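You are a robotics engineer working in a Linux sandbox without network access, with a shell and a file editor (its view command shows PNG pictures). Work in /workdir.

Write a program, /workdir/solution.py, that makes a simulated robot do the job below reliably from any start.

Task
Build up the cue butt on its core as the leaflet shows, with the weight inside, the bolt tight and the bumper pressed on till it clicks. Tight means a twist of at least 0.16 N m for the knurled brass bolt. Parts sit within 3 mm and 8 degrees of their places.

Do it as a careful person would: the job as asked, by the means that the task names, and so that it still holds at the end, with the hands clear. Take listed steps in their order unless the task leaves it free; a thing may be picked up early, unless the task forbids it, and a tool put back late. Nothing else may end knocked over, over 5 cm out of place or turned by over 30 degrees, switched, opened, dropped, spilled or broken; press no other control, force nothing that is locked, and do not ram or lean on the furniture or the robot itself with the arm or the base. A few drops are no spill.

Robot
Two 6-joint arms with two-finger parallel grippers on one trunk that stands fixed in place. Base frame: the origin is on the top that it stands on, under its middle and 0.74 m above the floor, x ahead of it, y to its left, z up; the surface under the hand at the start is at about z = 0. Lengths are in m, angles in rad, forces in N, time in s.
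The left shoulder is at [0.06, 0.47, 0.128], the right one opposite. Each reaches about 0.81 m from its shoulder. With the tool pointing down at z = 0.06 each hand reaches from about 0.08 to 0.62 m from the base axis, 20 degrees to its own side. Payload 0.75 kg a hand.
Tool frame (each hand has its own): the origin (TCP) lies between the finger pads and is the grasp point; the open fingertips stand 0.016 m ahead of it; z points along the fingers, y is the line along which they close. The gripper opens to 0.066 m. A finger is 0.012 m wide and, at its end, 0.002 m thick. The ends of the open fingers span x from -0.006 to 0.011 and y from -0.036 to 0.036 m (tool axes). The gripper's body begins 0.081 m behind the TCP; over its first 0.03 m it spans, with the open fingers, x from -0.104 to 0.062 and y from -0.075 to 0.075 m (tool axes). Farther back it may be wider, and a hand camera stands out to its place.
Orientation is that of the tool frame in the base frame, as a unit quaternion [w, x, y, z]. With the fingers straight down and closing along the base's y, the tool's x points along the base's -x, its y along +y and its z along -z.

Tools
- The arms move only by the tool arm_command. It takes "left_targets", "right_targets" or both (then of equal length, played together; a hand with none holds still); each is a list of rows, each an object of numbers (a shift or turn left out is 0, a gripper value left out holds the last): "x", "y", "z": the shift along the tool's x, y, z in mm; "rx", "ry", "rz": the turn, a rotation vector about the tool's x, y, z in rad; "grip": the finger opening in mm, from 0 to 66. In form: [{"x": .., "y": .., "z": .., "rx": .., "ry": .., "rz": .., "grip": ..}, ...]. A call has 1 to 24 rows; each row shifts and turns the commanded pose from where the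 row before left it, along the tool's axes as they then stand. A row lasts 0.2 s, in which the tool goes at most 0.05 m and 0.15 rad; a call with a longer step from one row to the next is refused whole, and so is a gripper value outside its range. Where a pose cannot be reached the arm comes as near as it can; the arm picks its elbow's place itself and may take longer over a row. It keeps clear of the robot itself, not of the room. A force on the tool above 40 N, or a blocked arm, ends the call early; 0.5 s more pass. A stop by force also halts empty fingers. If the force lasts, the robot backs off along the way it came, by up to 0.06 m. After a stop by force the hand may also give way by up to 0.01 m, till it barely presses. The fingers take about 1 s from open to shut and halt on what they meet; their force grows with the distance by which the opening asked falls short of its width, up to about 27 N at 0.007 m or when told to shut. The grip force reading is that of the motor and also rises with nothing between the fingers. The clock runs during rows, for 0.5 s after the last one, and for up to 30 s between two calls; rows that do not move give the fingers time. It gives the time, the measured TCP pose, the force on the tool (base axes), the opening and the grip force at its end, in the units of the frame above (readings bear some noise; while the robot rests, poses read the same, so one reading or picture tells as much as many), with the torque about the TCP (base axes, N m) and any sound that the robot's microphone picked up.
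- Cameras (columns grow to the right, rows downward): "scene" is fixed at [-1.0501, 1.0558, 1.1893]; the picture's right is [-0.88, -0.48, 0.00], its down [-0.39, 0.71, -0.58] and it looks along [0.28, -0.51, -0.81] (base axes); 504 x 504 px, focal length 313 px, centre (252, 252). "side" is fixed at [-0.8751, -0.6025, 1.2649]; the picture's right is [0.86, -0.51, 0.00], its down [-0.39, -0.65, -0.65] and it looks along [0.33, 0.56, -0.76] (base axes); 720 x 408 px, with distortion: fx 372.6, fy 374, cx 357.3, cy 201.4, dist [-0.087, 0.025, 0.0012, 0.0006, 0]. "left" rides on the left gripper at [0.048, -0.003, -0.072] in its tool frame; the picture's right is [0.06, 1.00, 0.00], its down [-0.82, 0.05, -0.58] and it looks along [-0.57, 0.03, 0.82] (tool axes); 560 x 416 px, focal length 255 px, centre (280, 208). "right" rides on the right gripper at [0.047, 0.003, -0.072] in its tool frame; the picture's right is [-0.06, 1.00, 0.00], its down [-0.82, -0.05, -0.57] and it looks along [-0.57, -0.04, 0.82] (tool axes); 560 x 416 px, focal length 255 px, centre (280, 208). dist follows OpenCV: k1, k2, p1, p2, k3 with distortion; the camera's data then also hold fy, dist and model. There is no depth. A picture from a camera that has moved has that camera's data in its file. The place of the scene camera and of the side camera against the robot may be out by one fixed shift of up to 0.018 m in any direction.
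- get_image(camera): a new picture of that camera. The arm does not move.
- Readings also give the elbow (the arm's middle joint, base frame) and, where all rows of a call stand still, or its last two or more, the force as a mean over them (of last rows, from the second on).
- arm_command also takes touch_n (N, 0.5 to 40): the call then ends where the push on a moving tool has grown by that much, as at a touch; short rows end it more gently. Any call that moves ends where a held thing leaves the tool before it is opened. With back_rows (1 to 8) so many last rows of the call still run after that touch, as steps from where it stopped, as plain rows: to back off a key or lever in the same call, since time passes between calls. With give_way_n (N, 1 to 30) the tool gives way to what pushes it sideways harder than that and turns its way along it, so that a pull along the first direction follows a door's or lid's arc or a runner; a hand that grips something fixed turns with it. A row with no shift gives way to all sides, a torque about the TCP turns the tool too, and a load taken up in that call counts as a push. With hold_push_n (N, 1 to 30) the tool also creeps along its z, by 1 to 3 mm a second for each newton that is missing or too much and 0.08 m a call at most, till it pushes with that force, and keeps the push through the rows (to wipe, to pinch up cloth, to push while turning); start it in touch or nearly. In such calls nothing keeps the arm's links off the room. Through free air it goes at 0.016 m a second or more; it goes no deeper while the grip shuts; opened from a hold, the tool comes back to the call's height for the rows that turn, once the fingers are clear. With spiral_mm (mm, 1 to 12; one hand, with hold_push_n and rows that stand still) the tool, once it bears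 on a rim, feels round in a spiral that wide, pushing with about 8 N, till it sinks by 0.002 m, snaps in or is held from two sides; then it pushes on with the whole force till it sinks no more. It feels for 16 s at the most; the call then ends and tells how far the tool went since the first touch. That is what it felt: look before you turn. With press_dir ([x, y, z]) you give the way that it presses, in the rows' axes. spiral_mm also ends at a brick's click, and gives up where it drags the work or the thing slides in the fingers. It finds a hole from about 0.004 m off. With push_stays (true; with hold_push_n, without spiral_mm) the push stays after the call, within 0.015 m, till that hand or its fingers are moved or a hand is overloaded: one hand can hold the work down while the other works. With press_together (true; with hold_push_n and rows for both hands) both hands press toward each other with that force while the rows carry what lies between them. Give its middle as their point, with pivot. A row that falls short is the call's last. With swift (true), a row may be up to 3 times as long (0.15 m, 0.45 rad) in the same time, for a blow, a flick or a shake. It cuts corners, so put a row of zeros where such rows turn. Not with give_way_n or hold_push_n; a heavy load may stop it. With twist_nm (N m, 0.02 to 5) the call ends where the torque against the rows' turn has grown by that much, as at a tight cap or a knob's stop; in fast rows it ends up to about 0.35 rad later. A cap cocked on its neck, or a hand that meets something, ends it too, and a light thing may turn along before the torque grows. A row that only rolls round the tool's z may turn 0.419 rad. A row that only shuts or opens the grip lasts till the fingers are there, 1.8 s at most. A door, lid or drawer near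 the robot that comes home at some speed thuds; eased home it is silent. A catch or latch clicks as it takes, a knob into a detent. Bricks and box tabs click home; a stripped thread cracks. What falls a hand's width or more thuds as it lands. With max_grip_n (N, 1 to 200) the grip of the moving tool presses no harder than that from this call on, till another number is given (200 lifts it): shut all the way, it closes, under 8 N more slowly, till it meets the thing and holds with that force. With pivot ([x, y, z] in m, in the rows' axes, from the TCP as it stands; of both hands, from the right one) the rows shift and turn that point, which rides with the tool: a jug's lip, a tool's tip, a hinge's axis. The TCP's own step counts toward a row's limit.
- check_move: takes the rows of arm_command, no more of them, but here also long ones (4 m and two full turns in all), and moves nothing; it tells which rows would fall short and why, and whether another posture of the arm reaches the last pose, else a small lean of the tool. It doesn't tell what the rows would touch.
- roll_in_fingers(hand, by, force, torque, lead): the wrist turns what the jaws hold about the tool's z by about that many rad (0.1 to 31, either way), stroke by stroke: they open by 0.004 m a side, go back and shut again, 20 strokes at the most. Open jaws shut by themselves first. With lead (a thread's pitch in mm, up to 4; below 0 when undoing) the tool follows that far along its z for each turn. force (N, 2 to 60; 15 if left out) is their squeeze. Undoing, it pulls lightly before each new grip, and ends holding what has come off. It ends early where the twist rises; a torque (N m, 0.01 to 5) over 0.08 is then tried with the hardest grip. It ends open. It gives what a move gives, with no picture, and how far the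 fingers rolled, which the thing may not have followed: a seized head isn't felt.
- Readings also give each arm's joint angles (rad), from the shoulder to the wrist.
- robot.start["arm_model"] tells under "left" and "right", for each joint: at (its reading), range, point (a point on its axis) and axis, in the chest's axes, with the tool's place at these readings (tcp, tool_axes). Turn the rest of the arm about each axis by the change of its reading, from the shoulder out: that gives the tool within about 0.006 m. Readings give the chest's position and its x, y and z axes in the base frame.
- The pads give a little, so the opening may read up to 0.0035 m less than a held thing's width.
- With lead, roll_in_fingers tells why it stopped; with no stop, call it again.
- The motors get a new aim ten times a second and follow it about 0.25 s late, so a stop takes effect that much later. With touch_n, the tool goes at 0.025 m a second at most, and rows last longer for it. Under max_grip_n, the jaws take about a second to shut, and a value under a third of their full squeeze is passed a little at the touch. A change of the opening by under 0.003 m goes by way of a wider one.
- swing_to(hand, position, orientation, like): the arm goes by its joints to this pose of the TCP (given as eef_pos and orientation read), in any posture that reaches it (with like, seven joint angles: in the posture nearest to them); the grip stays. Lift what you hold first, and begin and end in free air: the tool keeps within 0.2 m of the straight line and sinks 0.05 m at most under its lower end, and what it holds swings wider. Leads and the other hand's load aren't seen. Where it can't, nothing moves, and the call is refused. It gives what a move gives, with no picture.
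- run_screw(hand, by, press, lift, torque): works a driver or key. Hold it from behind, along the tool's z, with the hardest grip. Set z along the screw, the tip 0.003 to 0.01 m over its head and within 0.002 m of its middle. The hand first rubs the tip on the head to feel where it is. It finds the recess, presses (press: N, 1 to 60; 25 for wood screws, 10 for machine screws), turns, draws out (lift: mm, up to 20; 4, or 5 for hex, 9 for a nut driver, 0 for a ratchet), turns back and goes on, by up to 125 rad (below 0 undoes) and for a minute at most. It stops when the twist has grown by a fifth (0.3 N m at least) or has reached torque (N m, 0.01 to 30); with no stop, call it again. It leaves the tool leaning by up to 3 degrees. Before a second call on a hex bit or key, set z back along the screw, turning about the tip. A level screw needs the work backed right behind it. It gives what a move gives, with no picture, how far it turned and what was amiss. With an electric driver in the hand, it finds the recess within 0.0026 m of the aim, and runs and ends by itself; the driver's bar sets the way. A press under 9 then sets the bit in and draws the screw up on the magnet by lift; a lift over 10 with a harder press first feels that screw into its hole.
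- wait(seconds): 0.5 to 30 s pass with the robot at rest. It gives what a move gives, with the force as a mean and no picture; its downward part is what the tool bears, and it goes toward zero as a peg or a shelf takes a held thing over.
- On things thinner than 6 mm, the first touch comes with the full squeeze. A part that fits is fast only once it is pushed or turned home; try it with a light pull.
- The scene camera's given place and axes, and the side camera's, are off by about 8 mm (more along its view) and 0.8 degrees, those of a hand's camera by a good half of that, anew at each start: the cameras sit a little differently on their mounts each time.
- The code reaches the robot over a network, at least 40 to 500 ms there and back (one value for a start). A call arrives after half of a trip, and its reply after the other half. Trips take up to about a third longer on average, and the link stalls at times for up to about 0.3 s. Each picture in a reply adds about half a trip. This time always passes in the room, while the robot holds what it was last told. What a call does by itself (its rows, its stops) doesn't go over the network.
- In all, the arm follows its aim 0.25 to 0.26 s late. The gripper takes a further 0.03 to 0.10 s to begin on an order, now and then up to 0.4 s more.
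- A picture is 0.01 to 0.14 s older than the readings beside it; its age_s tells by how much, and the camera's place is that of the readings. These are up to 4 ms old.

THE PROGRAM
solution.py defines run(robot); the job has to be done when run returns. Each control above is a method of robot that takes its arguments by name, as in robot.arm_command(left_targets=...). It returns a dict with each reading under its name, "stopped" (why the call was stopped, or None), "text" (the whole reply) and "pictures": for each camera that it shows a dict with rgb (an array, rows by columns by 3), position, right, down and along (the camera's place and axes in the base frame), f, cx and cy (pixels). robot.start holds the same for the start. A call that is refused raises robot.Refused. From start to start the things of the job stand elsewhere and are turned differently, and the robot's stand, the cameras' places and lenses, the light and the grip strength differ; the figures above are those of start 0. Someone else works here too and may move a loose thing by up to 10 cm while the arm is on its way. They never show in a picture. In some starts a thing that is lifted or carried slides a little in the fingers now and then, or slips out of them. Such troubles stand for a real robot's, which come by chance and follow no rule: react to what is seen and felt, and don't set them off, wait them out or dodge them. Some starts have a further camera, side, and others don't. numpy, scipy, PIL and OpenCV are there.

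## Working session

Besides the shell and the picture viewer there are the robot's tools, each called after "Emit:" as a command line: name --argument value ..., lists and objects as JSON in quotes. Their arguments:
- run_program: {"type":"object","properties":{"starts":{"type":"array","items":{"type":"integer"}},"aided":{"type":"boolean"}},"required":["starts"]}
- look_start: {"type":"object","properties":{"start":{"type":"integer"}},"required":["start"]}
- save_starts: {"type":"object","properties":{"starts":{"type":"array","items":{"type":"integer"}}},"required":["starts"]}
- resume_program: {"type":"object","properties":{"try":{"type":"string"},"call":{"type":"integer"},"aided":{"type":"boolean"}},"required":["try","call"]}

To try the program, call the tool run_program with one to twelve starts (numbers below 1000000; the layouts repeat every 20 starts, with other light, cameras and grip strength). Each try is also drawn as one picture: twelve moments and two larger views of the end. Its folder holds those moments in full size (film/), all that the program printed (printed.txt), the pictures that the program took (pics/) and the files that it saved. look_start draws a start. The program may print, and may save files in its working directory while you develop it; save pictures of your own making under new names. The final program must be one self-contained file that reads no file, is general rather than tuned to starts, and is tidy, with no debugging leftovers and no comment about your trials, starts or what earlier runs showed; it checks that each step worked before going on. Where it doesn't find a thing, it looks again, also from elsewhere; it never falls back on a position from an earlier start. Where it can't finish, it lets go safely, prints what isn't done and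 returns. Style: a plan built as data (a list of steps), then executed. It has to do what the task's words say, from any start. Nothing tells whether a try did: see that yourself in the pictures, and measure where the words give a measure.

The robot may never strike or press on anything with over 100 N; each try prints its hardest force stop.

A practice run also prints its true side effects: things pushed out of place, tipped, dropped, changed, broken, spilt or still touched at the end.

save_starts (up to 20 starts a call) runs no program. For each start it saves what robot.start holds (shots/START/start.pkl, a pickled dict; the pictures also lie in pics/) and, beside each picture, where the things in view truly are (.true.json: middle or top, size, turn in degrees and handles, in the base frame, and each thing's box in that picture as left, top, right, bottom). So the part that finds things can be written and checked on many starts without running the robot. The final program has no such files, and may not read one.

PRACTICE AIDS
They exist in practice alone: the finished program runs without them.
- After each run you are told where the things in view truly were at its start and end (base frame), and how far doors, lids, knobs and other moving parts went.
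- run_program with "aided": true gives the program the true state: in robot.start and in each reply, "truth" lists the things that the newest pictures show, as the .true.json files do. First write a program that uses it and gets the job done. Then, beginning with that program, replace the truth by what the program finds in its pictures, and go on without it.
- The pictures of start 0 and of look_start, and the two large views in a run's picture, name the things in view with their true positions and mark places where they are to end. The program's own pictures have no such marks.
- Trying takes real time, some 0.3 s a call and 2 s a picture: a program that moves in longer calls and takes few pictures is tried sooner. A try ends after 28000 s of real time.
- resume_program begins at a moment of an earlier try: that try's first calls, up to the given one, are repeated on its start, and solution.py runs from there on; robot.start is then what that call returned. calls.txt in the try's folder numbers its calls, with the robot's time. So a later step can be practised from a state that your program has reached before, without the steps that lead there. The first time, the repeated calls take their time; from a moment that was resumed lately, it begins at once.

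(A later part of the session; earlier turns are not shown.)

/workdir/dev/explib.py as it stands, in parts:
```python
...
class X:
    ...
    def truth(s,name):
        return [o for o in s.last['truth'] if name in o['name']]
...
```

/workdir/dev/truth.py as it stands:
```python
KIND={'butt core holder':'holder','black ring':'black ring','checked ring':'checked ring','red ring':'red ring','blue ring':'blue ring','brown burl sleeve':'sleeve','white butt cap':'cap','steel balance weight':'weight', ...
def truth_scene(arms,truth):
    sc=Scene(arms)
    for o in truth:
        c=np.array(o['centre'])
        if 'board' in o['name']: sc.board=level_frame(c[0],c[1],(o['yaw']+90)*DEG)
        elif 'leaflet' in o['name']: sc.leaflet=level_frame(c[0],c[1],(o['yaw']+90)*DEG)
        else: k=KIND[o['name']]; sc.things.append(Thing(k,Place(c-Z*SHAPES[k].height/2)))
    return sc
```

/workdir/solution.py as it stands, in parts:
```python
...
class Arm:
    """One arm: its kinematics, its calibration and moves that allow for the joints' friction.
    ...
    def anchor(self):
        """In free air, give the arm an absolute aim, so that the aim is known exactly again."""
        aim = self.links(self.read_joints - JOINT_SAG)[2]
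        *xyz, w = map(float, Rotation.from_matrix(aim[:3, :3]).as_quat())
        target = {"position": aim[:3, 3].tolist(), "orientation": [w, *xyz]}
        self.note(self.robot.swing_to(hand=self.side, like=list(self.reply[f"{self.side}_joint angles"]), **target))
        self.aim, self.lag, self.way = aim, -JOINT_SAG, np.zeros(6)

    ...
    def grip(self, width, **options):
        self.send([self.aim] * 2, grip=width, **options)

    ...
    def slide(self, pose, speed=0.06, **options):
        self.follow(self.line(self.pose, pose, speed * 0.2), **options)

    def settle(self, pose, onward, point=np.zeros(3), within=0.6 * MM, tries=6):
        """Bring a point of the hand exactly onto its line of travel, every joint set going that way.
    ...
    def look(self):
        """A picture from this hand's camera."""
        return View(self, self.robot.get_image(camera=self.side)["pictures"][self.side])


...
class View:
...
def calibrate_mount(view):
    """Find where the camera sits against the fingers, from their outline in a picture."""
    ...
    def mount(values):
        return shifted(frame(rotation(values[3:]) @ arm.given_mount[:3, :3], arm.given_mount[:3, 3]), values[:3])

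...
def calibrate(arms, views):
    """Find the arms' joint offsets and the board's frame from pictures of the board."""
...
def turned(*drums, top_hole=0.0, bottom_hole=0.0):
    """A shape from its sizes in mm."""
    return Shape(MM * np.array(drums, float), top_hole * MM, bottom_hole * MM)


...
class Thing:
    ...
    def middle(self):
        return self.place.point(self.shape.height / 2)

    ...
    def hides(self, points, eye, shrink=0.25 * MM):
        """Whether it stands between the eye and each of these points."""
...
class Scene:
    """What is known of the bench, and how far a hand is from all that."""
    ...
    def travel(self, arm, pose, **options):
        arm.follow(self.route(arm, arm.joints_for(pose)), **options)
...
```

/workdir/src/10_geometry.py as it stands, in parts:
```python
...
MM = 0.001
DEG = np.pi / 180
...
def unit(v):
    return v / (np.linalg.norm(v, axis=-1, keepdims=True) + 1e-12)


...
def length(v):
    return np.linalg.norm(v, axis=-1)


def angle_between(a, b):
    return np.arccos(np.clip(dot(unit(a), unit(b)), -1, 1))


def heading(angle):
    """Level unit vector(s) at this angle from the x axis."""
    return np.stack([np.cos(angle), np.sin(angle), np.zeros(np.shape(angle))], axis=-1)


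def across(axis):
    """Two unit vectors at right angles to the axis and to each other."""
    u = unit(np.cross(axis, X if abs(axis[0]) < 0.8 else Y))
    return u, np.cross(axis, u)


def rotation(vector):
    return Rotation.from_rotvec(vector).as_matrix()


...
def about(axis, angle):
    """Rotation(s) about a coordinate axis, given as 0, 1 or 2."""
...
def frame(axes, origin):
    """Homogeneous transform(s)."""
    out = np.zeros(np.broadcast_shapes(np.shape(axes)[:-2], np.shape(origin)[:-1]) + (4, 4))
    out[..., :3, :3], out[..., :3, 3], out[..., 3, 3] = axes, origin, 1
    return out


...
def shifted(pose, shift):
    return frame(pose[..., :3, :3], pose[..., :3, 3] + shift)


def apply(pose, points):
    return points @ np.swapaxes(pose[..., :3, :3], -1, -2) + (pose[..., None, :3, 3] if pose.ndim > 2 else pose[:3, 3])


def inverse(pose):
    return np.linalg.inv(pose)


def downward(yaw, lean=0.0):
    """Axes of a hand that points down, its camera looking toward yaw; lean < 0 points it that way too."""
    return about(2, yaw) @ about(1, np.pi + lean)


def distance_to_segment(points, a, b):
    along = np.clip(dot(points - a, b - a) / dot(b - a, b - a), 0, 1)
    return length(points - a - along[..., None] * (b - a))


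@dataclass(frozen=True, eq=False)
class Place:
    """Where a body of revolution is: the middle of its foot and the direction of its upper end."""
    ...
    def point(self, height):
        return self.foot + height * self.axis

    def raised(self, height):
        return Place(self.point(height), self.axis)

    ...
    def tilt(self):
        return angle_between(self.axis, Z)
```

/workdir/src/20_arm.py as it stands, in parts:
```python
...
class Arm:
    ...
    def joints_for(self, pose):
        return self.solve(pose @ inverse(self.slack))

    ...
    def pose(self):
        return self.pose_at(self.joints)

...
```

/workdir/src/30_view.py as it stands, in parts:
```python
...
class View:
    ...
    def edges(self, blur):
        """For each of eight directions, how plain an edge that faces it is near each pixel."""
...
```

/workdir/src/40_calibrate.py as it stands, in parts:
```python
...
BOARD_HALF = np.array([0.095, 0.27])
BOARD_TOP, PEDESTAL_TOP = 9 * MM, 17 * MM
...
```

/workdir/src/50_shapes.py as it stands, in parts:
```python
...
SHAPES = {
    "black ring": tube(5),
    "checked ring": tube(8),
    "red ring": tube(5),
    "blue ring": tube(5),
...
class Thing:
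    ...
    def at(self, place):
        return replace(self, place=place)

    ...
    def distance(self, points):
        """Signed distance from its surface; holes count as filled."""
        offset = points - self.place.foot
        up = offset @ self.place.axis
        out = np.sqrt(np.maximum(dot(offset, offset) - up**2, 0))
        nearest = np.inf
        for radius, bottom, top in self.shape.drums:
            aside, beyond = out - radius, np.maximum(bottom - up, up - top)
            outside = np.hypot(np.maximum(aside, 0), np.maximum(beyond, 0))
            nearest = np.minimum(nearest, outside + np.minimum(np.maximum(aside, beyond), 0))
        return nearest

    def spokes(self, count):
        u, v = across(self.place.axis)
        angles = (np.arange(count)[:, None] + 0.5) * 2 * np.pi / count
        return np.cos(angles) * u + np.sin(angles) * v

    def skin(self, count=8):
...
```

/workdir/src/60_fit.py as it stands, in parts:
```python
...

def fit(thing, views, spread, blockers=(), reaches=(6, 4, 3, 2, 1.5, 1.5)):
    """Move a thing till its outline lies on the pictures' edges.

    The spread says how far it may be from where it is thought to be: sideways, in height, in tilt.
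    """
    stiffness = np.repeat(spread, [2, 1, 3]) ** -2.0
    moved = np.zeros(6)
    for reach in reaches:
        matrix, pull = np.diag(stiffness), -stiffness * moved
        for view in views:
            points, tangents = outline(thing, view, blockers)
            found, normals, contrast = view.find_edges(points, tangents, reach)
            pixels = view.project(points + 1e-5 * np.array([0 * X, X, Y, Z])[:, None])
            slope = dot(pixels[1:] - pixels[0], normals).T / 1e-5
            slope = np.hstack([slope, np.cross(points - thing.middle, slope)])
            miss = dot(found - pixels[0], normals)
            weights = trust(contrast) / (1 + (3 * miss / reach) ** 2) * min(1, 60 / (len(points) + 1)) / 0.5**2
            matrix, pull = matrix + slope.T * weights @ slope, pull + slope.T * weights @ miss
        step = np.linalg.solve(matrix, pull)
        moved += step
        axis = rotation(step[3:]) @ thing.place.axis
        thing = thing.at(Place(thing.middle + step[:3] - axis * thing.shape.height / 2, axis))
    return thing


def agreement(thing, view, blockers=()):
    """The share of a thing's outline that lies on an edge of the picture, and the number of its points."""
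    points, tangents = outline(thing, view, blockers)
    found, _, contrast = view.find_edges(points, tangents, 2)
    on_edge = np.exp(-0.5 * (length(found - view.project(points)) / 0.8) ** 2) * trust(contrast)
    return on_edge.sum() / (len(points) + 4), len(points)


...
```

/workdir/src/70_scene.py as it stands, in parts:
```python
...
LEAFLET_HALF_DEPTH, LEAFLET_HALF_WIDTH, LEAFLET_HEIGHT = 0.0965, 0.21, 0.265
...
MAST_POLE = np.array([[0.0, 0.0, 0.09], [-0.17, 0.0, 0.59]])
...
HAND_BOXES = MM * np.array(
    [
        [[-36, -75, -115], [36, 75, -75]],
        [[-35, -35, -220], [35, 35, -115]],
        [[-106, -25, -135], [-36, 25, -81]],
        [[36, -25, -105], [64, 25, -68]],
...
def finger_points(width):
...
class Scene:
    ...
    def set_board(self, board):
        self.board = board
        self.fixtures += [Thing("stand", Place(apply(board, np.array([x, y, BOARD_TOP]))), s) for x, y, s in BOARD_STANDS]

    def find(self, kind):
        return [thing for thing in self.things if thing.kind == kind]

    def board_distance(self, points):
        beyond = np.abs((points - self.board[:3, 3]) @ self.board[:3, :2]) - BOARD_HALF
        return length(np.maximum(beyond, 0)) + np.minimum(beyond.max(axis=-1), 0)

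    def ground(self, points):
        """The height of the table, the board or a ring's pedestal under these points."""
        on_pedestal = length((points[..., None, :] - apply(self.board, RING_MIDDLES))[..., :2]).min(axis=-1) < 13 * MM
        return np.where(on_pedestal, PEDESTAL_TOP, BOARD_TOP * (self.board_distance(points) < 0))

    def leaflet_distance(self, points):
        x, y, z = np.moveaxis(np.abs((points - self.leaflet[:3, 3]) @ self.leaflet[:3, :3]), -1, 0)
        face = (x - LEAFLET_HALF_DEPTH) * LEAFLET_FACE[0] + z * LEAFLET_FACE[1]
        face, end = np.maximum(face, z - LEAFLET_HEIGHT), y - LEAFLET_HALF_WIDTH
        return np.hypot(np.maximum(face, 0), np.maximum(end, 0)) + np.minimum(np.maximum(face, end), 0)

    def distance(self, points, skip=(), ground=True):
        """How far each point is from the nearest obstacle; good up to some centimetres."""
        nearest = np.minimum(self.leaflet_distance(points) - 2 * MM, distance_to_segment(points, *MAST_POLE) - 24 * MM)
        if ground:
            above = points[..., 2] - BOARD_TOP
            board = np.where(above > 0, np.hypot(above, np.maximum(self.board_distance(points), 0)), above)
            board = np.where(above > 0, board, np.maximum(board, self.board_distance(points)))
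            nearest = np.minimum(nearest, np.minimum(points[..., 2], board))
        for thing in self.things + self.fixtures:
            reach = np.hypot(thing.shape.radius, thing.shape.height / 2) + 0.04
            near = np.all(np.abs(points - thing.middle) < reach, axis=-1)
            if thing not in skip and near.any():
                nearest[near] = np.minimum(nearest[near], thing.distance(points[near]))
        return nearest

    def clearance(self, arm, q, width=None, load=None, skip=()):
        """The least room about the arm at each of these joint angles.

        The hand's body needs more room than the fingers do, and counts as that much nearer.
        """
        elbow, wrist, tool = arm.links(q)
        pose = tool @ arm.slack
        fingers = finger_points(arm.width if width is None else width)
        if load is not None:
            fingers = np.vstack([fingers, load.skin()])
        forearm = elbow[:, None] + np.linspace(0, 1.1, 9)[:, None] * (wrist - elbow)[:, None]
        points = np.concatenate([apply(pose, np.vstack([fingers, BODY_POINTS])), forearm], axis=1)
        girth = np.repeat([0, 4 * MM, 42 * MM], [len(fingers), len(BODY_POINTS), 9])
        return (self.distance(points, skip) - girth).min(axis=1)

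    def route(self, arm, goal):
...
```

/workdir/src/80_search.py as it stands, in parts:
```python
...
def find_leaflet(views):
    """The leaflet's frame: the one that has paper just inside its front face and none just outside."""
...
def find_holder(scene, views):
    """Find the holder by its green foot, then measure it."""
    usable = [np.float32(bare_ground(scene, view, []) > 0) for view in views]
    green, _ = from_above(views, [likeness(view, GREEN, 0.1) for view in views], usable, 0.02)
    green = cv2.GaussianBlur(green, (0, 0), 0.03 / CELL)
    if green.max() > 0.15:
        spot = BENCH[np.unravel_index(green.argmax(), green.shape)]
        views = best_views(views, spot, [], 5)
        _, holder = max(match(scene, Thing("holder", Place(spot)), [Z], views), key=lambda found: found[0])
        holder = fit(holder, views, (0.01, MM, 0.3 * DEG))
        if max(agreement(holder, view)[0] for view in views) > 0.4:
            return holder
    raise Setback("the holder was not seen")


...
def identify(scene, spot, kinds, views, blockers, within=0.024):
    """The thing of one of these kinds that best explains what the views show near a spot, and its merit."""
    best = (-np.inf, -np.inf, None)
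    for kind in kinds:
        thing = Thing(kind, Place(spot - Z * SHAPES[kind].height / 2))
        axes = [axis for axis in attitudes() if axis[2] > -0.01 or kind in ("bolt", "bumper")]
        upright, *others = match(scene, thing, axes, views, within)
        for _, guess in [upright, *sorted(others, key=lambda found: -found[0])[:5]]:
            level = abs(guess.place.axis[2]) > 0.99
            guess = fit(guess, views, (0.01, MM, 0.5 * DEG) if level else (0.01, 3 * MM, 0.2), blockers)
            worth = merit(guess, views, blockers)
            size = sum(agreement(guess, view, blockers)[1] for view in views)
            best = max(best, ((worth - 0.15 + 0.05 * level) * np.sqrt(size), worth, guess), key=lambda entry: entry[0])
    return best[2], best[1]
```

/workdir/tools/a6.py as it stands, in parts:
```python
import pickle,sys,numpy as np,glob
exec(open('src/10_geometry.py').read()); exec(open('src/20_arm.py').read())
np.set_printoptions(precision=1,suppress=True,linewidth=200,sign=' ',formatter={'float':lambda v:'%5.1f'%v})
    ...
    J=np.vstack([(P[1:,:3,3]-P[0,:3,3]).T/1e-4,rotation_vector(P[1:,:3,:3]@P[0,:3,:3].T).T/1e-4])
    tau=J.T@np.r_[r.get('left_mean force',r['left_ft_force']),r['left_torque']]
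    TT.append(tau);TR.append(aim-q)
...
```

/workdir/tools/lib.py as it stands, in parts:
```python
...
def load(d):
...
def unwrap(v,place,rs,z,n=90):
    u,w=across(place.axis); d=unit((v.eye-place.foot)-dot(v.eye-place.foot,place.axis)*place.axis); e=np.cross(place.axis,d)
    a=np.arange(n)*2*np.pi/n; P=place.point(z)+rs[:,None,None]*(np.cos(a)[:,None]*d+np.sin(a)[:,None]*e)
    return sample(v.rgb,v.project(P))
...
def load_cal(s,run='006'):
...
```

View /workdir/v/a.png

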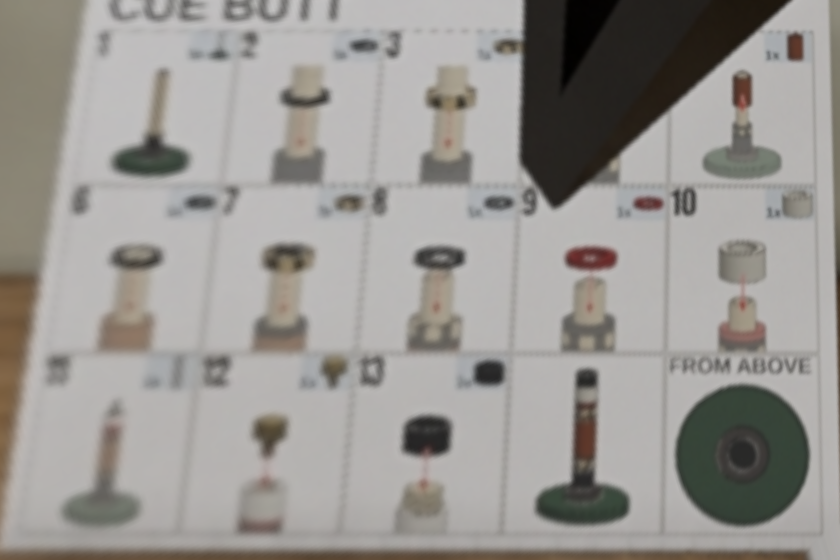

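```bash
cd /workdir; python - <<'E'
import re
def sub(f,a,b,n=1):
    s=open(f).read(); assert s.count(a)>=1,(f,a); open(f,'w').write(s.replace(a,b) if n==0 else s.replace(a,b,n))
sub('src/10_geometry.py','''def rotation(vector):''','''def axes_along(axis):
    """Axes whose z is this one and whose y is level."""
    level = unit(np.cross(Z, axis) + 1e-9 * Y)
    return np.column_stack([np.cross(level, axis), level, axis])


def rotation(vector):''')
sub('src/10_geometry.py','''def across(axis):
    """Two unit vectors at right angles to the axis and to each other."""
    u = unit(np.cross(axis, X if abs(axis[0]) < 0.8 else Y))
    return u, np.cross(axis, u)


''','')
sub('src/10_geometry.py','''def apply(pose, points):''','''def backed(pose, distance):
    """The pose drawn back along its own z."""
    return shifted(pose, -np.asarray(distance)[..., None] * pose[..., :3, 2])


def apply(pose, points):''')
sub('src/50_shapes.py','''        u, v = across(self.place.axis)
        angles = (np.arange(count)[:, None] + 0.5) * 2 * np.pi / count
        return np.cos(angles) * u + np.sin(angles) * v
''','''        return heading((np.arange(count) + 0.5) * 2 * np.pi / count) @ axes_along(self.place.axis).T
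''')
sub('src/60_fit.py','''def fit(thing, views, spread, blockers=(), reaches=(6, 4, 3, 2, 1.5, 1.5)):
    """Move a thing till its outline lies on the pictures' edges.

    The spread says how far it may be from where it is thought to be: sideways, in height, in tilt.
    """
    stiffness = np.repeat(spread, [2, 1, 3]) ** -2.0
    moved = np.zeros(6)
    for reach in reaches:
        matrix, pull = np.diag(stiffness), -stiffness * moved
''','''def leeway(shifts, turns, axes=np.eye(3)):
    """How firmly a fit is tied to its first guess, from how far that may be off along and about some axes."""
    spread = np.r_[np.broadcast_to(shifts, 3) * MM, np.broadcast_to(turns, 3) * DEG]
    both = np.kron(np.eye(2), axes)
    return both / spread**2 @ both.T


STANDING, TUMBLED = leeway((10, 10, 1), 0.4), leeway((10, 10, 3), 12)


def fit(thing, views, stiffness, blockers=(), reaches=(6, 4, 3, 2, 1.5, 1.5)):
    """Move a thing till its outline lies on the pictures' edges."""
    moved = np.zeros(6)
    for reach in reaches:
        matrix, pull = stiffness, -stiffness @ moved
''')
sub('src/80_search.py','fit(holder, views, (0.01, MM, 0.3 * DEG))','fit(holder, views, STANDING)')
sub('src/80_search.py','(0.01, MM, 0.5 * DEG) if level else (0.01, 3 * MM, 0.2)','STANDING if level else TUMBLED')
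sub('tools/lib.py','u,w=across(place.axis); ','')
sub('src/70_scene.py','''        """How far each point is from the nearest obstacle; good up to some centimetres."""
        nearest = np.minimum(self.leaflet_distance(points) - 2 * MM, distance_to_segment(points, *MAST_POLE) - 24 * MM)
        if ground:
            above = points[..., 2] - BOARD_TOP
            board = np.where(above > 0, np.hypot(above, np.maximum(self.board_distance(points), 0)), above)
            board = np.where(above > 0, board, np.maximum(board, self.board_distance(points)))
            nearest = np.minimum(nearest, np.minimum(points[..., 2], board))
''','''        """How far each point is from the nearest obstacle; good up to some centimetres."""
        nearest = distance_to_segment(points, *MAST_POLE) - 24 * MM
        if self.leaflet is None:
            return np.minimum(nearest, points[..., 2] - LEAFLET_HEIGHT)
        beyond = np.stack([points[..., 2] - BOARD_TOP, self.board_distance(points)], axis=-1)
        floor = np.minimum(points[..., 2], outside(beyond))
        nearest = np.minimum(nearest, np.minimum(self.leaflet_distance(points) - 2 * MM, np.where(ground, floor, np.inf)))
''')
sub('src/70_scene.py','''        beyond = np.abs((points - self.board[:3, 3]) @ self.board[:3, :2]) - BOARD_HALF
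        return length(np.maximum(beyond, 0)) + np.minimum(beyond.max(axis=-1), 0)
''','''        return outside(np.abs((points - self.board[:3, 3]) @ self.board[:3, :2]) - BOARD_HALF)
''')
sub('src/70_scene.py','''        face, end = np.maximum(face, z - LEAFLET_HEIGHT), y - LEAFLET_HALF_WIDTH
        return np.hypot(np.maximum(face, 0), np.maximum(end, 0)) + np.minimum(np.maximum(face, end), 0)
''','''        return outside(np.stack([np.maximum(face, z - LEAFLET_HEIGHT), y - LEAFLET_HALF_WIDTH], axis=-1))
''')
sub('src/10_geometry.py','''@dataclass(frozen=True, eq=False)
class Place:''','''def outside(beyond):
    """Signed distance from a box, given how far a point is beyond each pair of its faces."""
    return length(np.maximum(beyond, 0)) + np.minimum(beyond.max(axis=-1), 0)


@dataclass(frozen=True, eq=False)
class Place:''')
sub('src/50_shapes.py','''        nearest = np.inf
        for radius, bottom, top in self.shape.drums:
            aside, beyond = out - radius, np.maximum(bottom - up, up - top)
            outside = np.hypot(np.maximum(aside, 0), np.maximum(beyond, 0))
            nearest = np.minimum(nearest, outside + np.minimum(np.maximum(aside, beyond), 0))
        return nearest
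''','''        beyond = [(out - radius, np.maximum(bottom - up, up - top)) for radius, bottom, top in self.shape.drums]
        return outside(np.moveaxis(beyond, 1, -1)).min(axis=0)
''')
sub('src/70_scene.py','''    def clearance(self, arm, q, width=None, load=None, skip=()):
        """The least room about the arm at each of these joint angles.

        The hand's body needs more room than the fingers do, and counts as that much nearer.
        """''','''    def clearance(self, arm, q, width=None, load=None, skip=(), low=False):
        """The least room about the arm at each of these joint angles.

        The hand's body needs more room than the fingers do, and counts as that much nearer.  In low
        work the fingers may come right down to the ground.
        """''')
sub('src/70_scene.py','''        return (self.distance(points, skip) - girth).min(axis=1)
''','''        nearest = (self.distance(points, skip, (girth > 0) | (not low)) - girth).min(axis=1)
        for holder in self.find("holder"):
            core = apply(inverse(pose), holder.place.point(holder.shape.height - 15 * MM * np.arange(5)[:, None]))
            palm = outside(np.maximum(HAND_BOXES[:, 0] - core[..., None, :], core[..., None, :] - HAND_BOXES[:, 1]))
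            nearest = np.minimum(nearest, palm.min(axis=(1, 2)) - 8 * MM)
        return nearest
''')
E
cat > src/85_grasp.py <<'E'


# ------------------------------------------------------------------------------ choosing a grasp

PAD, TIP = 2.5 * MM, 16 * MM  # x of the pads' middle and z of the fingertips
TURNS = np.arange(24) * np.pi / 12
LEANS = DEG * np.array([0, -10, 10, -20, 20, -30, 30, -40, 40, -52, 52, -62, 62, -75, 75, -90, 90])
LEANS = np.r_[LEANS, np.pi - LEANS[:9]]
HOVER = 55 * MM
# How high above its foot each kind of thing is gripped, and how far past that the fingertips reach.
GRIPS = {
    "black ring": (2.5 * MM, 5.5 * MM),
    "checked ring": (4 * MM, 6 * MM),
    "red ring": (2.5 * MM, 5.5 * MM),
    "sleeve": (36 * MM, 12 * MM),
    "cap": (13 * MM, 9 * MM),
    "weight": (32 * MM, 8 * MM),
    "bolt": (21 * MM, 5 * MM),
    "bumper": (11 * MM, 8 * MM),
}


@dataclass(frozen=True, eq=False)
class Grasp:
    """A way to have a thing in a hand at some place, and how easy that is: the more the better."""

    ease: float
    arm: Arm = None
    pose: np.ndarray = None
    opening: float = None


NO_GRASP = Grasp(-np.inf)


def easiest(grasps):
    return max(grasps, key=lambda grasp: grasp.ease, default=NO_GRASP)


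def in_fingers(thing, lean):
    """The thing in the frame of a hand that holds it with this lean against its axis."""
    height, past = GRIPS[thing.kind]
    axis = downward(0, lean)[2]
    return thing.at(Place(np.array([PAD, 0, TIP - past]) - height * axis, axis))


def hand_poses(held, place):
    """Poses that bring a held thing to a place, one for each turn about its axis."""
    own = frame(axes_along(held.place.axis), held.place.foot)
    return frame(axes_along(place.axis) @ about(2, TURNS), place.foot) @ inverse(own)


def aligned(pose, held, place):
    """The pose nearest to this one that brings a held thing to a place."""
    axis = pose[:3, :3] @ held.place.axis
    axes = rotation(unit(np.cross(axis, place.axis)) * angle_between(axis, place.axis)) @ pose[:3, :3]
    return frame(axes, place.foot - axes @ held.place.foot)


def ease_of(scene, arm, runs, width, skip):
    """How easily the arm goes through each run of poses; minus infinity where it cannot."""
    q = arm.joints_for(runs)
    room = arm.room(q).min(axis=1)
    ease = np.minimum(room, 0.25) * 4 + 3 * np.minimum(np.nan_to_num(q[..., 1]).min(axis=1) + 0.2, 0)
    able = (room > 0.03) & (np.ptp(q, axis=1).max(axis=1) < 1)
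    clear = np.zeros(len(runs))
    if able.any():
        clear[able] = scene.clearance(arm, q[able].reshape(-1, 6), width, None, skip, True).reshape(able.sum(), -1).min(axis=1)
    return np.where(clear > 2 * MM, ease + 1.5 * np.log(np.clip(clear / (12 * MM), 0.01, 1)), -np.inf)


def depth_lost(scene, poses, width):
    """How far each pose has to be drawn back to keep the fingertips off the ground."""
    tips = apply(poses, np.vstack([finger_points(width)[:24], finger_points(width + 12 * MM)[:12]]))
    return np.maximum(scene.ground(tips) + 0.5 * MM - tips[..., 2], 0).max(axis=-1) / np.maximum(-poses[..., 2, 2], 0.01)


def grasp_on_bench(scene, arm, thing, lean):
    """The easiest way to take a thing up from where it is, or to put it down there, with this lean."""
    width, past = 2 * thing.shape.radius, GRIPS[thing.kind][1]
    poses = hand_poses(in_fingers(thing, lean), thing.place)
    lost = depth_lost(scene, poses, width)
    poses, lost = backed(poses, lost)[lost < past], lost[lost < past]
    runs = np.stack([poses, backed(poses, 0.4 * HOVER), backed(poses, HOVER), shifted(poses, 0.03 * Z)], axis=1)
    grasps = []
    for gap, cost in ((7 * MM, 0), (3.5 * MM, 1)):
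        ease = ease_of(scene, arm, runs, width + 2 * gap, [thing]) - cost - 2 * (lost / past) ** 2
        grasps += [Grasp(value, arm, pose, width + 2 * gap) for value, pose in zip(ease, poses)]
    return easiest(grasps)


def grasp_at_core(scene, arm, held, depth):
    """The easiest way to bring a held thing over the core and this far down."""
    holder = scene.find("holder")[0]
    poses = hand_poses(held, holder.place.raised(holder.shape.height))
    runs = np.stack([shifted(poses, rise * Z) for rise in (-depth, -depth / 2, 0, 0.025)], axis=1)
    opening = 2 * held.shape.radius + 10 * MM
    return easiest(Grasp(ease, arm, pose, opening) for ease, pose in zip(ease_of(scene, arm, runs, opening, [holder]), poses))


def lean_cost(lean):
    return 1.2 * abs(lean)


def direct_grasp(scene, arms, thing, depth):
    """The easiest grasp of a thing with which the same hand can then bring it to the core."""
    grasps = []
    for arm in arms:
        for lean in LEANS:
            grasp = grasp_on_bench(scene, arm, thing, lean)
            if grasp.ease > -np.inf:
                onward = grasp_at_core(scene, arm, in_fingers(thing, lean), depth)
                grasps.append(replace(grasp, ease=grasp.ease + onward.ease - lean_cost(lean)))
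    return easiest(grasps)
E
cat > tools/t12.py <<'E'
from lib import *
from truths import truth_of
for s in sys.argv[1:]:
    arms,views,sc=load_cal(s); o=[]; t=time.time()
    for u in sc.things:
        if u.kind in GRIPS:
            g=direct_grasp(sc,arms,u,0.05 if 'ring' in u.kind or u.kind=='sleeve' else .02)
            if g.ease>-np.inf:
                a=g.pose[:3,:3].T@u.place.axis; o.append('%s:%s%d/%.1f'%(u.kind[:3],g.arm.side[0],np.arctan2(a[0],-a[2])/DEG,g.ease))
            else: o.append(u.kind[:3]+':NONE')
    print(s,*o,round(time.time()-t,1))
E
python tools/t12.py 0 1 3 4 5 6 7 8 9 10
```

```text
0 bla:l0/1.6 bla:l0/1.6 bla:r0/1.6 bla:r0/1.6 che:l0/1.6 che:r0/1.6 sle:l-9/1.8 red:l0/1.6 cap:r0/2.0 wei:r0/2.0 bol:r0/2.0 bum:r0/2.0 22.5
1 bla:r0/1.6 bla:r0/1.6 bla:r0/1.6 bla:r0/1.6 che:r-9/1.4 che:r0/1.5 sle:l-20/1.6 red:r9/1.4 cap:r0/2.0 wei:r-9/1.8 bum:r9/1.6 bol:r-9/1.8 24.9
3 bla:r-40/0.8 bla:r-40/0.8 bla:r19/1.1 bla:r19/1.1 che:r-51/-0.5 che:r19/1.1 sle:r19/1.4 red:r-51/-0.8 cap:r19/1.4 wei:r-29/1.1 bol:r19/1.4 bum:r19/1.4 21.7
4 bla:l0/1.6 bla:l0/1.6 bla:r0/1.6 bla:r0/1.6 che:l0/1.6 che:r0/1.6 sle:l9/1.8 red:l0/1.6 cap:r0/2.0 wei:r-9/1.8 bol:r0/2.0 bum:NONE 19.8
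5 sle:l-9/1.8 bla:r0/1.6 bla:r0/1.6 bla:l0/1.7 bla:l0/1.7 che:r0/1.7 che:l0/1.7 cap:r19/1.6 wei:r0/2.0 bum:r0/2.0 red:l0/1.7 bol:r0/2.0 21.2
6 bla:l0/1.6 bla:l0/1.6 bla:l0/1.7 bla:l0/1.7 che:l9/1.3 che:l0/1.7 sle:l29/1.4 red:l0/1.5 cap:r-20/1.6 wei:l0/2.0 bol:l-9/1.8 bum:r-20/1.6 20.9
7 bla:l0/1.6 bla:l0/1.6 bla:l0/1.6 bla:l0/1.6 che:l9/1.4 che:l0/1.6 sle:l19/1.6 red:l9/1.4 cap:r-20/1.6 wei:r29/1.2 bol:l9/1.7 bum:r-20/1.6 20.9
8 bla:l0/1.6 bla:l0/1.6 bla:l-9/1.4 bla:r19/1.2 che:l0/1.6 che:r19/1.2 sle:l0/2.0 red:l0/1.6 cap:l9/1.8 wei:l0/2.0 bol:r-20/1.6 bum:r-20/1.5 19.5
9 bla:l0/1.6 bla:l0/1.6 bla:l0/1.6 bla:l0/1.6 che:l9/1.4 che:l0/1.6 sle:l9/1.8 red:l0/1.5 cap:r-20/1.6 wei:l0/2.0 bol:l0/2.0 bum:r-20/1.6 21.0
10 bla:l0/1.6 bla:l0/1.6 bla:l0/1.5 bla:l9/1.4 che:l0/1.6 che:r-20/1.2 sle:l0/1.9 red:l0/1.6 cap:r-20/1.6 wei:r-20/1.6 bol:r19/1.6 bum:r-20/1.6 18.8
```

```bash
cd /workdir; cat > src/90_job.py <<'E'


# -------------------------------------------------------------------------------------- the job

# Where a hand looks from to survey the bench: x, y to its own side, its yaw and its lean.
SURVEY = [
    (0.36, 0.42, 0, 0),
    (0.33, 0.20, 0, 0),
    (0.20, 0.18, 0, 0),
    (0.08, 0.18, 0, 0),
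    (-0.03, 0.20, -90, 0),
    (0.22, 0.10, -90, 0),
    (0.30, 0.28, -90, 0),
    (0.36, 0.42, -90, 0),
    (0.30, 0.20, -150, 0),
    (0.25, 0.15, -40, -28),
    (0.25, 0.25, 30, 14),
]
SURVEY_HEIGHT = 0.315
SEAT = 56 * MM  # of the first ring, above the holder's foot


class Job:
    def __init__(self, robot):
        self.robot = robot
        self.arms = [Arm(robot, side) for side in ("left", "right")]
        self.scene = Scene(self.arms)
        self.views = []
        self.stack = []  # the parts on the core

    @property
    def holder(self):
        return self.scene.find("holder")[0]

    @property
    def seat(self):
        return SEAT + sum(part.shape.height for part in self.stack)

    def park(self, arm):
        pose = frame(downward(0), [0.28, 0.47 * arm.sign, SURVEY_HEIGHT])
        if length((arm.pose - pose)[:3, 3]) > 0.03:
            self.scene.travel(arm, pose)

    def make_way(self, arm):
        for other in self.arms:
            if other is not arm:
                self.park(other)

    def survey(self):
        for arm in self.arms:
            arm.anchor()
            self.park(arm)
        for arm in self.arms:
            calibrate_mount(arm.look())
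            for x, y, yaw, lean in SURVEY:
                self.scene.travel(arm, frame(downward(yaw * DEG * arm.sign, lean * DEG), [x, y * arm.sign, SURVEY_HEIGHT]))
                self.views.append(arm.look())
            self.park(arm)
        self.scene.set_board(calibrate(self.arms, self.views))
        self.scene.leaflet = find_leaflet(self.views)
        self.scene.things.append(find_holder(self.scene, self.views))

    def others(self, thing):
        return [other for other in self.scene.things if other is not thing]

    def pick(self, thing, grasp):
        arm, scene = grasp.arm, self.scene
        self.make_way(arm)
        held, pose, views = thing.moved(inverse(grasp.pose)), grasp.pose, []
        scene.travel(arm, backed(pose, HOVER), grip=grasp.opening)
        stiffness = leeway((5, 5, 1.5), 0.5 if thing.place.tilt < 0.05 else 5)
        found = thing
        for distance in (0.5 * HOVER, 0):
            self.robot.tag = ("pick", thing.kind, distance)
            views.append(arm.look())
            found = fit(found, views, stiffness, self.others(thing))
            note("pick", thing.kind, (found.middle - thing.middle) / MM, agreement(found, views[-1]))
            pose = aligned(pose, held, found.place)
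            pose = backed(pose, depth_lost(scene, pose, 2 * thing.shape.radius))
            if distance:
                arm.settle(backed(pose, distance), pose[:3, 2], within=1 * MM)
        arm.slide(pose, 0.04)
        note("at", (inverse(pose) @ arm.pose)[:3, 3] / MM)
        arm.grip(2 * thing.shape.radius - 8 * MM)
        arm.grip(2 * thing.shape.radius - 8 * MM)
        note("shut", (inverse(pose) @ arm.pose)[:3, 3] / MM, arm.width / MM, arm.reply[arm.side + "_gripper_force"])
        arm.load = found.moved(inverse(arm.pose))
        arm.load = arm.load.moved(frame(np.eye(3), -Y * arm.load.middle[1]))
        scene.things.remove(thing)
        arm.slide(shifted(arm.pose, 0.03 * Z), 0.04)
        self.robot.tag = ("held", thing.kind)
        self.measure_load(arm.look())

    def measure_load(self, view):
        arm = view.arm
        held = fit(arm.load.moved(view.hand), [view], leeway((2, 0.5, 2), (1.5, 4, 1.5), view.hand[:3, :3]))
        before, arm.load = arm.load, held.moved(inverse(view.hand))
        note("load", arm.load.middle / MM, (arm.load.middle - before.middle) / MM, arm.load.place.axis / DEG, agreement(held, view), arm.width / MM)

    def bring_over_core(self, arm, depth):
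        scene = self.scene
        grasp = grasp_at_core(scene, arm, arm.load, depth)
        pose, top = grasp.pose, self.holder.place.raised(self.holder.shape.height)
        forward = unit(-pose[:3, 0] * [1, 1, 0])
        rim = top.foot + 12 * MM * heading(TURNS)
        for shift in MM * np.arange(0, 45, 5):
            beside = shifted(pose, 16 * MM * Z + shift * forward)
            if not arm.load.moved(beside).hides(rim, apply(beside, arm.mount[:3, 3])).any():
                break
        views = []
        for side in (-1, 1):
            scene.travel(arm, shifted(beside, side * 15 * MM * pose[:3, 1]))
            self.robot.tag = ("core", arm.load.kind, side)
            views.append(arm.look())
            self.measure_load(views[-1])
        holder = self.holder
        blockers = [arm.load.moved(view.hand) for view in views]
        found = fit(holder, views, leeway((5, 5, 1.5), 0.3), blockers[1:])
        core = replace(found, shape=turned((9, min(self.seat / MM, 163), 163.5), rims=[(7.5, 165), (6.0, 165)]))
        core = fit(core, views, leeway((1, 1, 1), 0.05), (), (2, 1.5, 1.5))
        note("holder", (found.middle - holder.middle) / MM, (core.middle - found.middle) / MM, agreement(core, views[0]), agreement(core, views[1]))
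        holder.place = found.place
        pose = aligned(pose, arm.load, core.place.raised(holder.shape.height))
        arm.slide(shifted(pose, 12 * MM * Z))
        arm.settle(shifted(pose, 4 * MM * Z), -Z, arm.load.place.foot, 0.4 * MM)
        self.robot.tag = ("over", arm.load.kind)
        self.measure_load(arm.look())
        note("over", (apply(arm.pose, arm.load.place.foot) - core.place.point(holder.shape.height)) / MM)
        return grasp, pose

    def lower(self, arm, pose, touch=10):
        try:
            arm.slide(pose, 0.025, touch_n=touch, learn=0)
        except Setback as e:
            note(e, arm.reply["text"][:200])
        note("lowered", (arm.pose - pose)[:3, 3] / MM, arm.reply[arm.side + "_ft_force"], arm.reply["text"].split("time_s")[0][:200])

    def let_go(self, arm, opening, top):
        arm.grip(opening)
        arm.grip(opening)
        note("released", arm.reply["text"].split("time_s")[0][:200])
        arm.load = None
        rise = top + 0.03 - arm.pose[2, 3]
        arm.slide(shifted(arm.pose, rise * Z), 0.08)

    def take(self, kind, depth):
        options = [(direct_grasp(self.scene, self.arms, thing, depth), thing) for thing in self.scene.find(kind)]
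        grasp, thing = max(options, key=lambda option: option[0].ease)
        note(kind, grasp.arm.side, round(grasp.ease, 1), grasp.pose[:3, 2])
        self.pick(thing, grasp)
        return grasp.arm

    def thread(self, kind):
        height = self.holder.shape.height
        depth = min(height - self.seat - 5 * MM, 0.06)
        arm = self.take(kind, depth)
        grasp, pose = self.bring_over_core(arm, depth)
        self.lower(arm, shifted(pose, -min(depth, 8 * MM) * Z))
        depths = np.arange(0, height - self.seat - (GRIPS[kind][1] - GRIPS[kind][0]).__abs__() * ("ring" in kind) - 2.5 * MM, 2 * MM)
        q = arm.joints_for(shifted(pose, -depths[:, None] * Z))
        free = (arm.room(q) > 0) & (self.scene.clearance(arm, np.nan_to_num(q), grasp.opening, None, [self.holder]) > MM)
        depth = depths[np.cumprod(free).sum() - 1]
        note("depth", depth / MM, (height - self.seat) / MM)
        self.lower(arm, shifted(pose, -depth * Z))
        part = arm.load
        self.let_go(arm, grasp.opening, self.holder.place.foot[2] + height)
        drum = [15 * MM, self.seat, self.seat + part.shape.height]
        self.stack.append(part)
        self.holder.shape = replace(self.holder.shape, drums=np.vstack([self.holder.shape.drums, drum]))
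        self.robot.tag = ("after", kind)
        arm.look()
E
cat > dev/e7.py <<'E'
_NOTES=open('notes.txt','w')
def note(*a):
    def f(x):
        if isinstance(x,(float,np.floating)): return '%.2f'%x
        if isinstance(x,tuple): return '('+' '.join(map(f,x))+')'
        if isinstance(x,(np.ndarray,list)): return np.array2string(np.array(x),precision=1,suppress_small=True)
        return str(x)
    print(REC.n,*map(f,a),file=_NOTES,flush=True)
def all_truth():
    T={}
    for e in REC.log:
        for o in e['res'].get('truth',[]):
            if not any(length(np.subtract(o['centre'],p['centre']))<.004 for p in T.setdefault(o['name'],[])): T[o['name']].append(o)
    return [o for l in T.values() for o in l]
def dump(job,name):
    import pickle
    pickle.dump(dict(arms=[{k:v for k,v in vars(a).items() if k not in('robot','reply','load')} for a in job.arms],board=job.scene.board,leaflet=job.scene.leaflet,things=[(t.kind,t.place.foot,t.place.axis,t.shape.drums,t.shape.rims) for t in job.scene.things],stack=[p.kind for p in job.stack],n=REC.n),open(name+'.pkl','wb'))
def run(robot):
    job=Job(robot); job.survey()
    ts=truth_scene(job.arms,all_truth()); D=job.scene.board@inverse(ts.board)
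    job.scene.things+=[t.moved(D) for t in ts.things if t.kind!='holder']
    dump(job,'s0')
    for i,k in enumerate(['black ring','checked ring','black ring','sleeve','black ring','checked ring','black ring','red ring','cap']):
        job.thread(k); dump(job,f's{i+1}')
        note('TRUTH',*[(o['name'][:5],*[str(round(c*1000)) for c in o['centre']],o['tilt']) for o in robot.truth if o['name'] in KIND and length(np.subtract(o['centre'],job.holder.middle)[:2])<.04])
E
cat > tools/mk.sh <<'E'
#!/bin/bash
cd /workdir; cat src/*.py dev/truth.py "$@" dev/rec.py > solution.py; python -m pyflakes solution.py 2>/dev/null; python -m py_compile solution.py
E
chmod +x tools/mk.sh; tools/mk.sh dev/e7.py
```

```text
(no output)
```

Emit:
run_program --starts '[2,12,6]' --aided true

```text
start 2: the program ran to its end; ended at 573 s after 281 calls; force stops 0; side effects: bs cap is still touched; picture: runs/010_start2/film.png
truly, at the start (base frame, m): butt core holder middle [0.303, 0.04, 0.092], turned -90.0 degrees; black ring middle [0.268, 0.155, 0.02], turned -90.0 degrees; checked ring middle [0.268, 0.218, 0.021], turned -90.0 degrees; black ring middle [0.333, 0.155, 0.02], turned -90.0 degrees; brown burl sleeve middle [0.338, 0.379, 0.025], turned -156.0 degrees; black ring middle [0.268, -0.075, 0.02], turned -90.0 degrees; checked ring middle [0.268, -0.138, 0.021], turned -90.0 degrees; black ring middle [0.333, -0.075, 0.02], turned -90.0 degrees; red ring middle [0.333, 0.218, 0.02], turned -90.0 degrees; white butt cap middle [0.407, 0.011, 0.019], turned -1.0 degrees; steel balance weight middle [0.421, 0.235, 0.02], turned 113.0 degrees; knurled brass bolt middle [0.391, -0.241, 0.013], turned -85.0 degrees; rubber bumper middle [0.161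, 0.07, 0.009], turned 70.0 degrees; blue ring middle [0.288, 0.281, 0.02], turned -90.0 degrees; cue butt board middle [0.318, 0.04, 0.013], turned -90.0 degrees; cue butt leaflet middle [0.604, 0.026, 0.133], turned -84.0 degrees
truly, at the end (base frame, m): butt core holder middle [0.303, 0.039, 0.092], turned -90.0 degrees; black ring middle [0.303, 0.039, 0.067], turned 91.0 degrees; checked ring middle [0.303, 0.039, 0.074], turned -174.0 degrees; black ring middle [0.303, 0.04, 0.08], turned -174.0 degrees; brown burl sleeve middle [0.303, 0.039, 0.108], turned 9.0 degrees; black ring middle [0.303, 0.04, 0.135], turned -160.0 degrees; checked ring middle [0.303, 0.04, 0.142], turned 45.0 degrees; black ring middle [0.303, 0.039, 0.148], turned -168.0 degrees; red ring middle [0.303, 0.039, 0.153], turned 20.0 degrees; white butt cap middle [0.406, 0.012, 0.046], turned -1.0 degrees; steel balance weight middle [0.421, 0.235, 0.02], turned 113.0 degrees; knurled brass bolt middle [0.391, -0.241, 0.013], turned -85.0 degrees; rubber bumper middle [0.161, 0.07, 0.009], turned 70.0 degrees; cue butt board middle [0.318, 0.04, 0.013], turned -90.0 degrees; cue butt leaflet middle [0.604, 0.026, 0.133], turned -84.0 degrees; blue ring middle [0.288, 0.281, 0.02], turned -90.0 degrees
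Traceback (most recent call last):
  File "solution.py", line 1441, in run
    try: _run(REC)
         ~~~~^^^^^
  File "solution.py", line 1415, in run
    job.thread(k); dump(job,f's{i+1}')
    ~~~~~~~~~~^^^
  File "solution.py", line 1368, in thread
    grasp, pose = self.bring_over_core(arm, depth)
                  ~~~~~~~~~~~~~~~~~~~~^^^^^^^^^^^^
  File "solution.py", line 1323, in bring_over_core
    scene.travel(arm, shifted(beside, side * 15 * MM * pose[:3, 1]))
    ~~~~~~~~~~~~^^^^^^^^^^^^^^^^^^^^^^^^^^^^^^^^^^^^^^^^^^^^^^^^^^^^
  File "solution.py", line 897, in travel
    arm.follow(self.route(arm, arm.joints_for(pose)), **options)
               ~~~~~~~~~~^^^^^^^^^^^^^^^^^^^^^^^^^^^
  File "solution.py", line 894, in route
    raise Setback(f"no free way for the {arm.side} arm")
<run_path>.Setback: no free way for the left arm

wall 756 cpu 45 calls 281 sim 572.5

start 12: the program ran to its end; ended at 721 s after 297 calls; force stops 0; side effects: none; picture: runs/010_start12/film.png
truly, at the start (base frame, m): butt core holder middle [0.253, 0.04, 0.092], turned -90.0 degrees; black ring middle [0.218, 0.155, 0.02], turned -90.0 degrees; checked ring middle [0.218, 0.218, 0.021], turned -90.0 degrees; black ring middle [0.283, 0.155, 0.02], turned -90.0 degrees; brown burl sleeve middle [0.104, 0.161, 0.025], turned 124.0 degrees; black ring middle [0.218, -0.075, 0.02], turned -90.0 degrees; checked ring middle [0.218, -0.138, 0.021], turned -90.0 degrees; black ring middle [0.283, -0.075, 0.02], turned -90.0 degrees; red ring middle [0.283, 0.218, 0.02], turned -90.0 degrees; white butt cap middle [0.102, -0.249, 0.01], turned 9.0 degrees; steel balance weight middle [0.388, 0.167, 0.02], turned 176.0 degrees; knurled brass bolt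 middle [0.356, -0.151, 0.022], turned 5.0 degrees; rubber bumper middle [0.268, -0.278, 0.009], turned -102.0 degrees; cue butt board middle [0.268, 0.04, 0.013], turned -90.0 degrees; cue butt leaflet middle [0.539, -0.052, 0.133], turned -92.0 degrees; blue ring middle [0.238, 0.281, 0.02], turned -90.0 degrees
truly, at the end (base frame, m): butt core holder middle [0.253, 0.039, 0.092], turned -90.0 degrees; black ring middle [0.253, 0.04, 0.08], turned -58.0 degrees; checked ring middle [0.253, 0.039, 0.074], turned 82.0 degrees; black ring middle [0.253, 0.039, 0.067], turned -98.0 degrees; brown burl sleeve middle [0.253, 0.039, 0.108], turned -59.0 degrees; black ring middle [0.253, 0.04, 0.135], turned -173.0 degrees; checked ring middle [0.253, 0.039, 0.141], turned 74.0 degrees; black ring middle [0.253, 0.039, 0.148], turned -56.0 degrees; red ring middle [0.253, 0.039, 0.153], turned -77.0 degrees; white butt cap middle [0.253, 0.039, 0.165], turned -172.0 degrees; steel balance weight middle [0.388, 0.167, 0.02], turned 176.0 degrees; knurled brass bolt middle [0.356, -0.151, 0.022], turned 5.0 degrees; rubber bumper middle [0.268, -0.278, 0.009], turned -102.0 degrees; cue butt board middle [0.268, 0.04, 0.013], turned -90.0 degrees; blue ring middle [0.238, 0.281, 0.02], turned -90.0 degrees; cue butt leaflet middle [0.539, -0.052, 0.133], turned -92.0 degrees
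wall 897 cpu 45 calls 297 sim 720.1

start 6: the program ran to its end; ended at 609 s after 301 calls; force stops 0; side effects: none; picture: runs/010_start6/film.png
truly, at the start (base frame, m): butt core holder middle [0.158, 0.082, 0.092], turned -90.0 degrees; black ring middle [0.123, 0.197, 0.02], turned -90.0 degrees; checked ring middle [0.124, 0.26, 0.021], turned -90.0 degrees; black ring middle [0.188, 0.197, 0.02], turned -90.0 degrees; brown burl sleeve middle [0.167, 0.38, 0.025], turned 134.0 degrees; black ring middle [0.122, -0.033, 0.02], turned -90.0 degrees; checked ring middle [0.122, -0.096, 0.021], turned -90.0 degrees; black ring middle [0.187, -0.033, 0.02], turned -90.0 degrees; red ring middle [0.189, 0.26, 0.02], turned -90.0 degrees; white butt cap middle [0.233, -0.183, 0.019], turned -47.0 degrees; steel balance weight middle [0.262, 0.079, 0.029], turned 124.0 degrees; knurled brass bolt middle [0.257, -0.098, 0.022], turned -44.0 degrees; rubber bumper middle [0.316, -0.146, 0.009], turned -45.0 degrees; cue butt leaflet middle [0.442, 0.158, 0.133], turned -100.0 degrees; cue butt board middle [0.173, 0.082, 0.013], turned -90.0 degrees; blue ring middle [0.144, 0.323, 0.02], turned -90.0 degrees
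truly, at the end (base frame, m): butt core holder middle [0.158, 0.082, 0.092], turned -90.0 degrees; black ring middle [0.158, 0.081, 0.135], turned -49.0 degrees; checked ring middle [0.158, 0.082, 0.141], turned 74.0 degrees; black ring middle [0.158, 0.082, 0.148], turned -100.0 degrees; brown burl sleeve middle [0.157, 0.082, 0.108], turned -63.0 degrees; black ring middle [0.157, 0.081, 0.08], turned 41.0 degrees; checked ring middle [0.158, 0.081, 0.074], turned 170.0 degrees; black ring middle [0.158, 0.082, 0.067], turned 53.0 degrees; red ring middle [0.158, 0.081, 0.153], turned -19.0 degrees; white butt cap middle [0.158, 0.082, 0.165], turned 166.0 degrees; steel balance weight middle [0.262, 0.078, 0.029], turned 124.0 degrees; knurled brass bolt middle [0.257, -0.099, 0.022], turned -44.0 degrees; rubber bumper middle [0.316, -0.146, 0.009], turned -45.0 degrees; cue butt board middle [0.173, 0.082, 0.013], turned -90.0 degrees; blue ring middle [0.144, 0.323, 0.02], turned -90.0 degrees; cue butt leaflet middle [0.442, 0.158, 0.133], turned -100.0 degrees
wall 815 cpu 46 calls 301 sim 608.4
```

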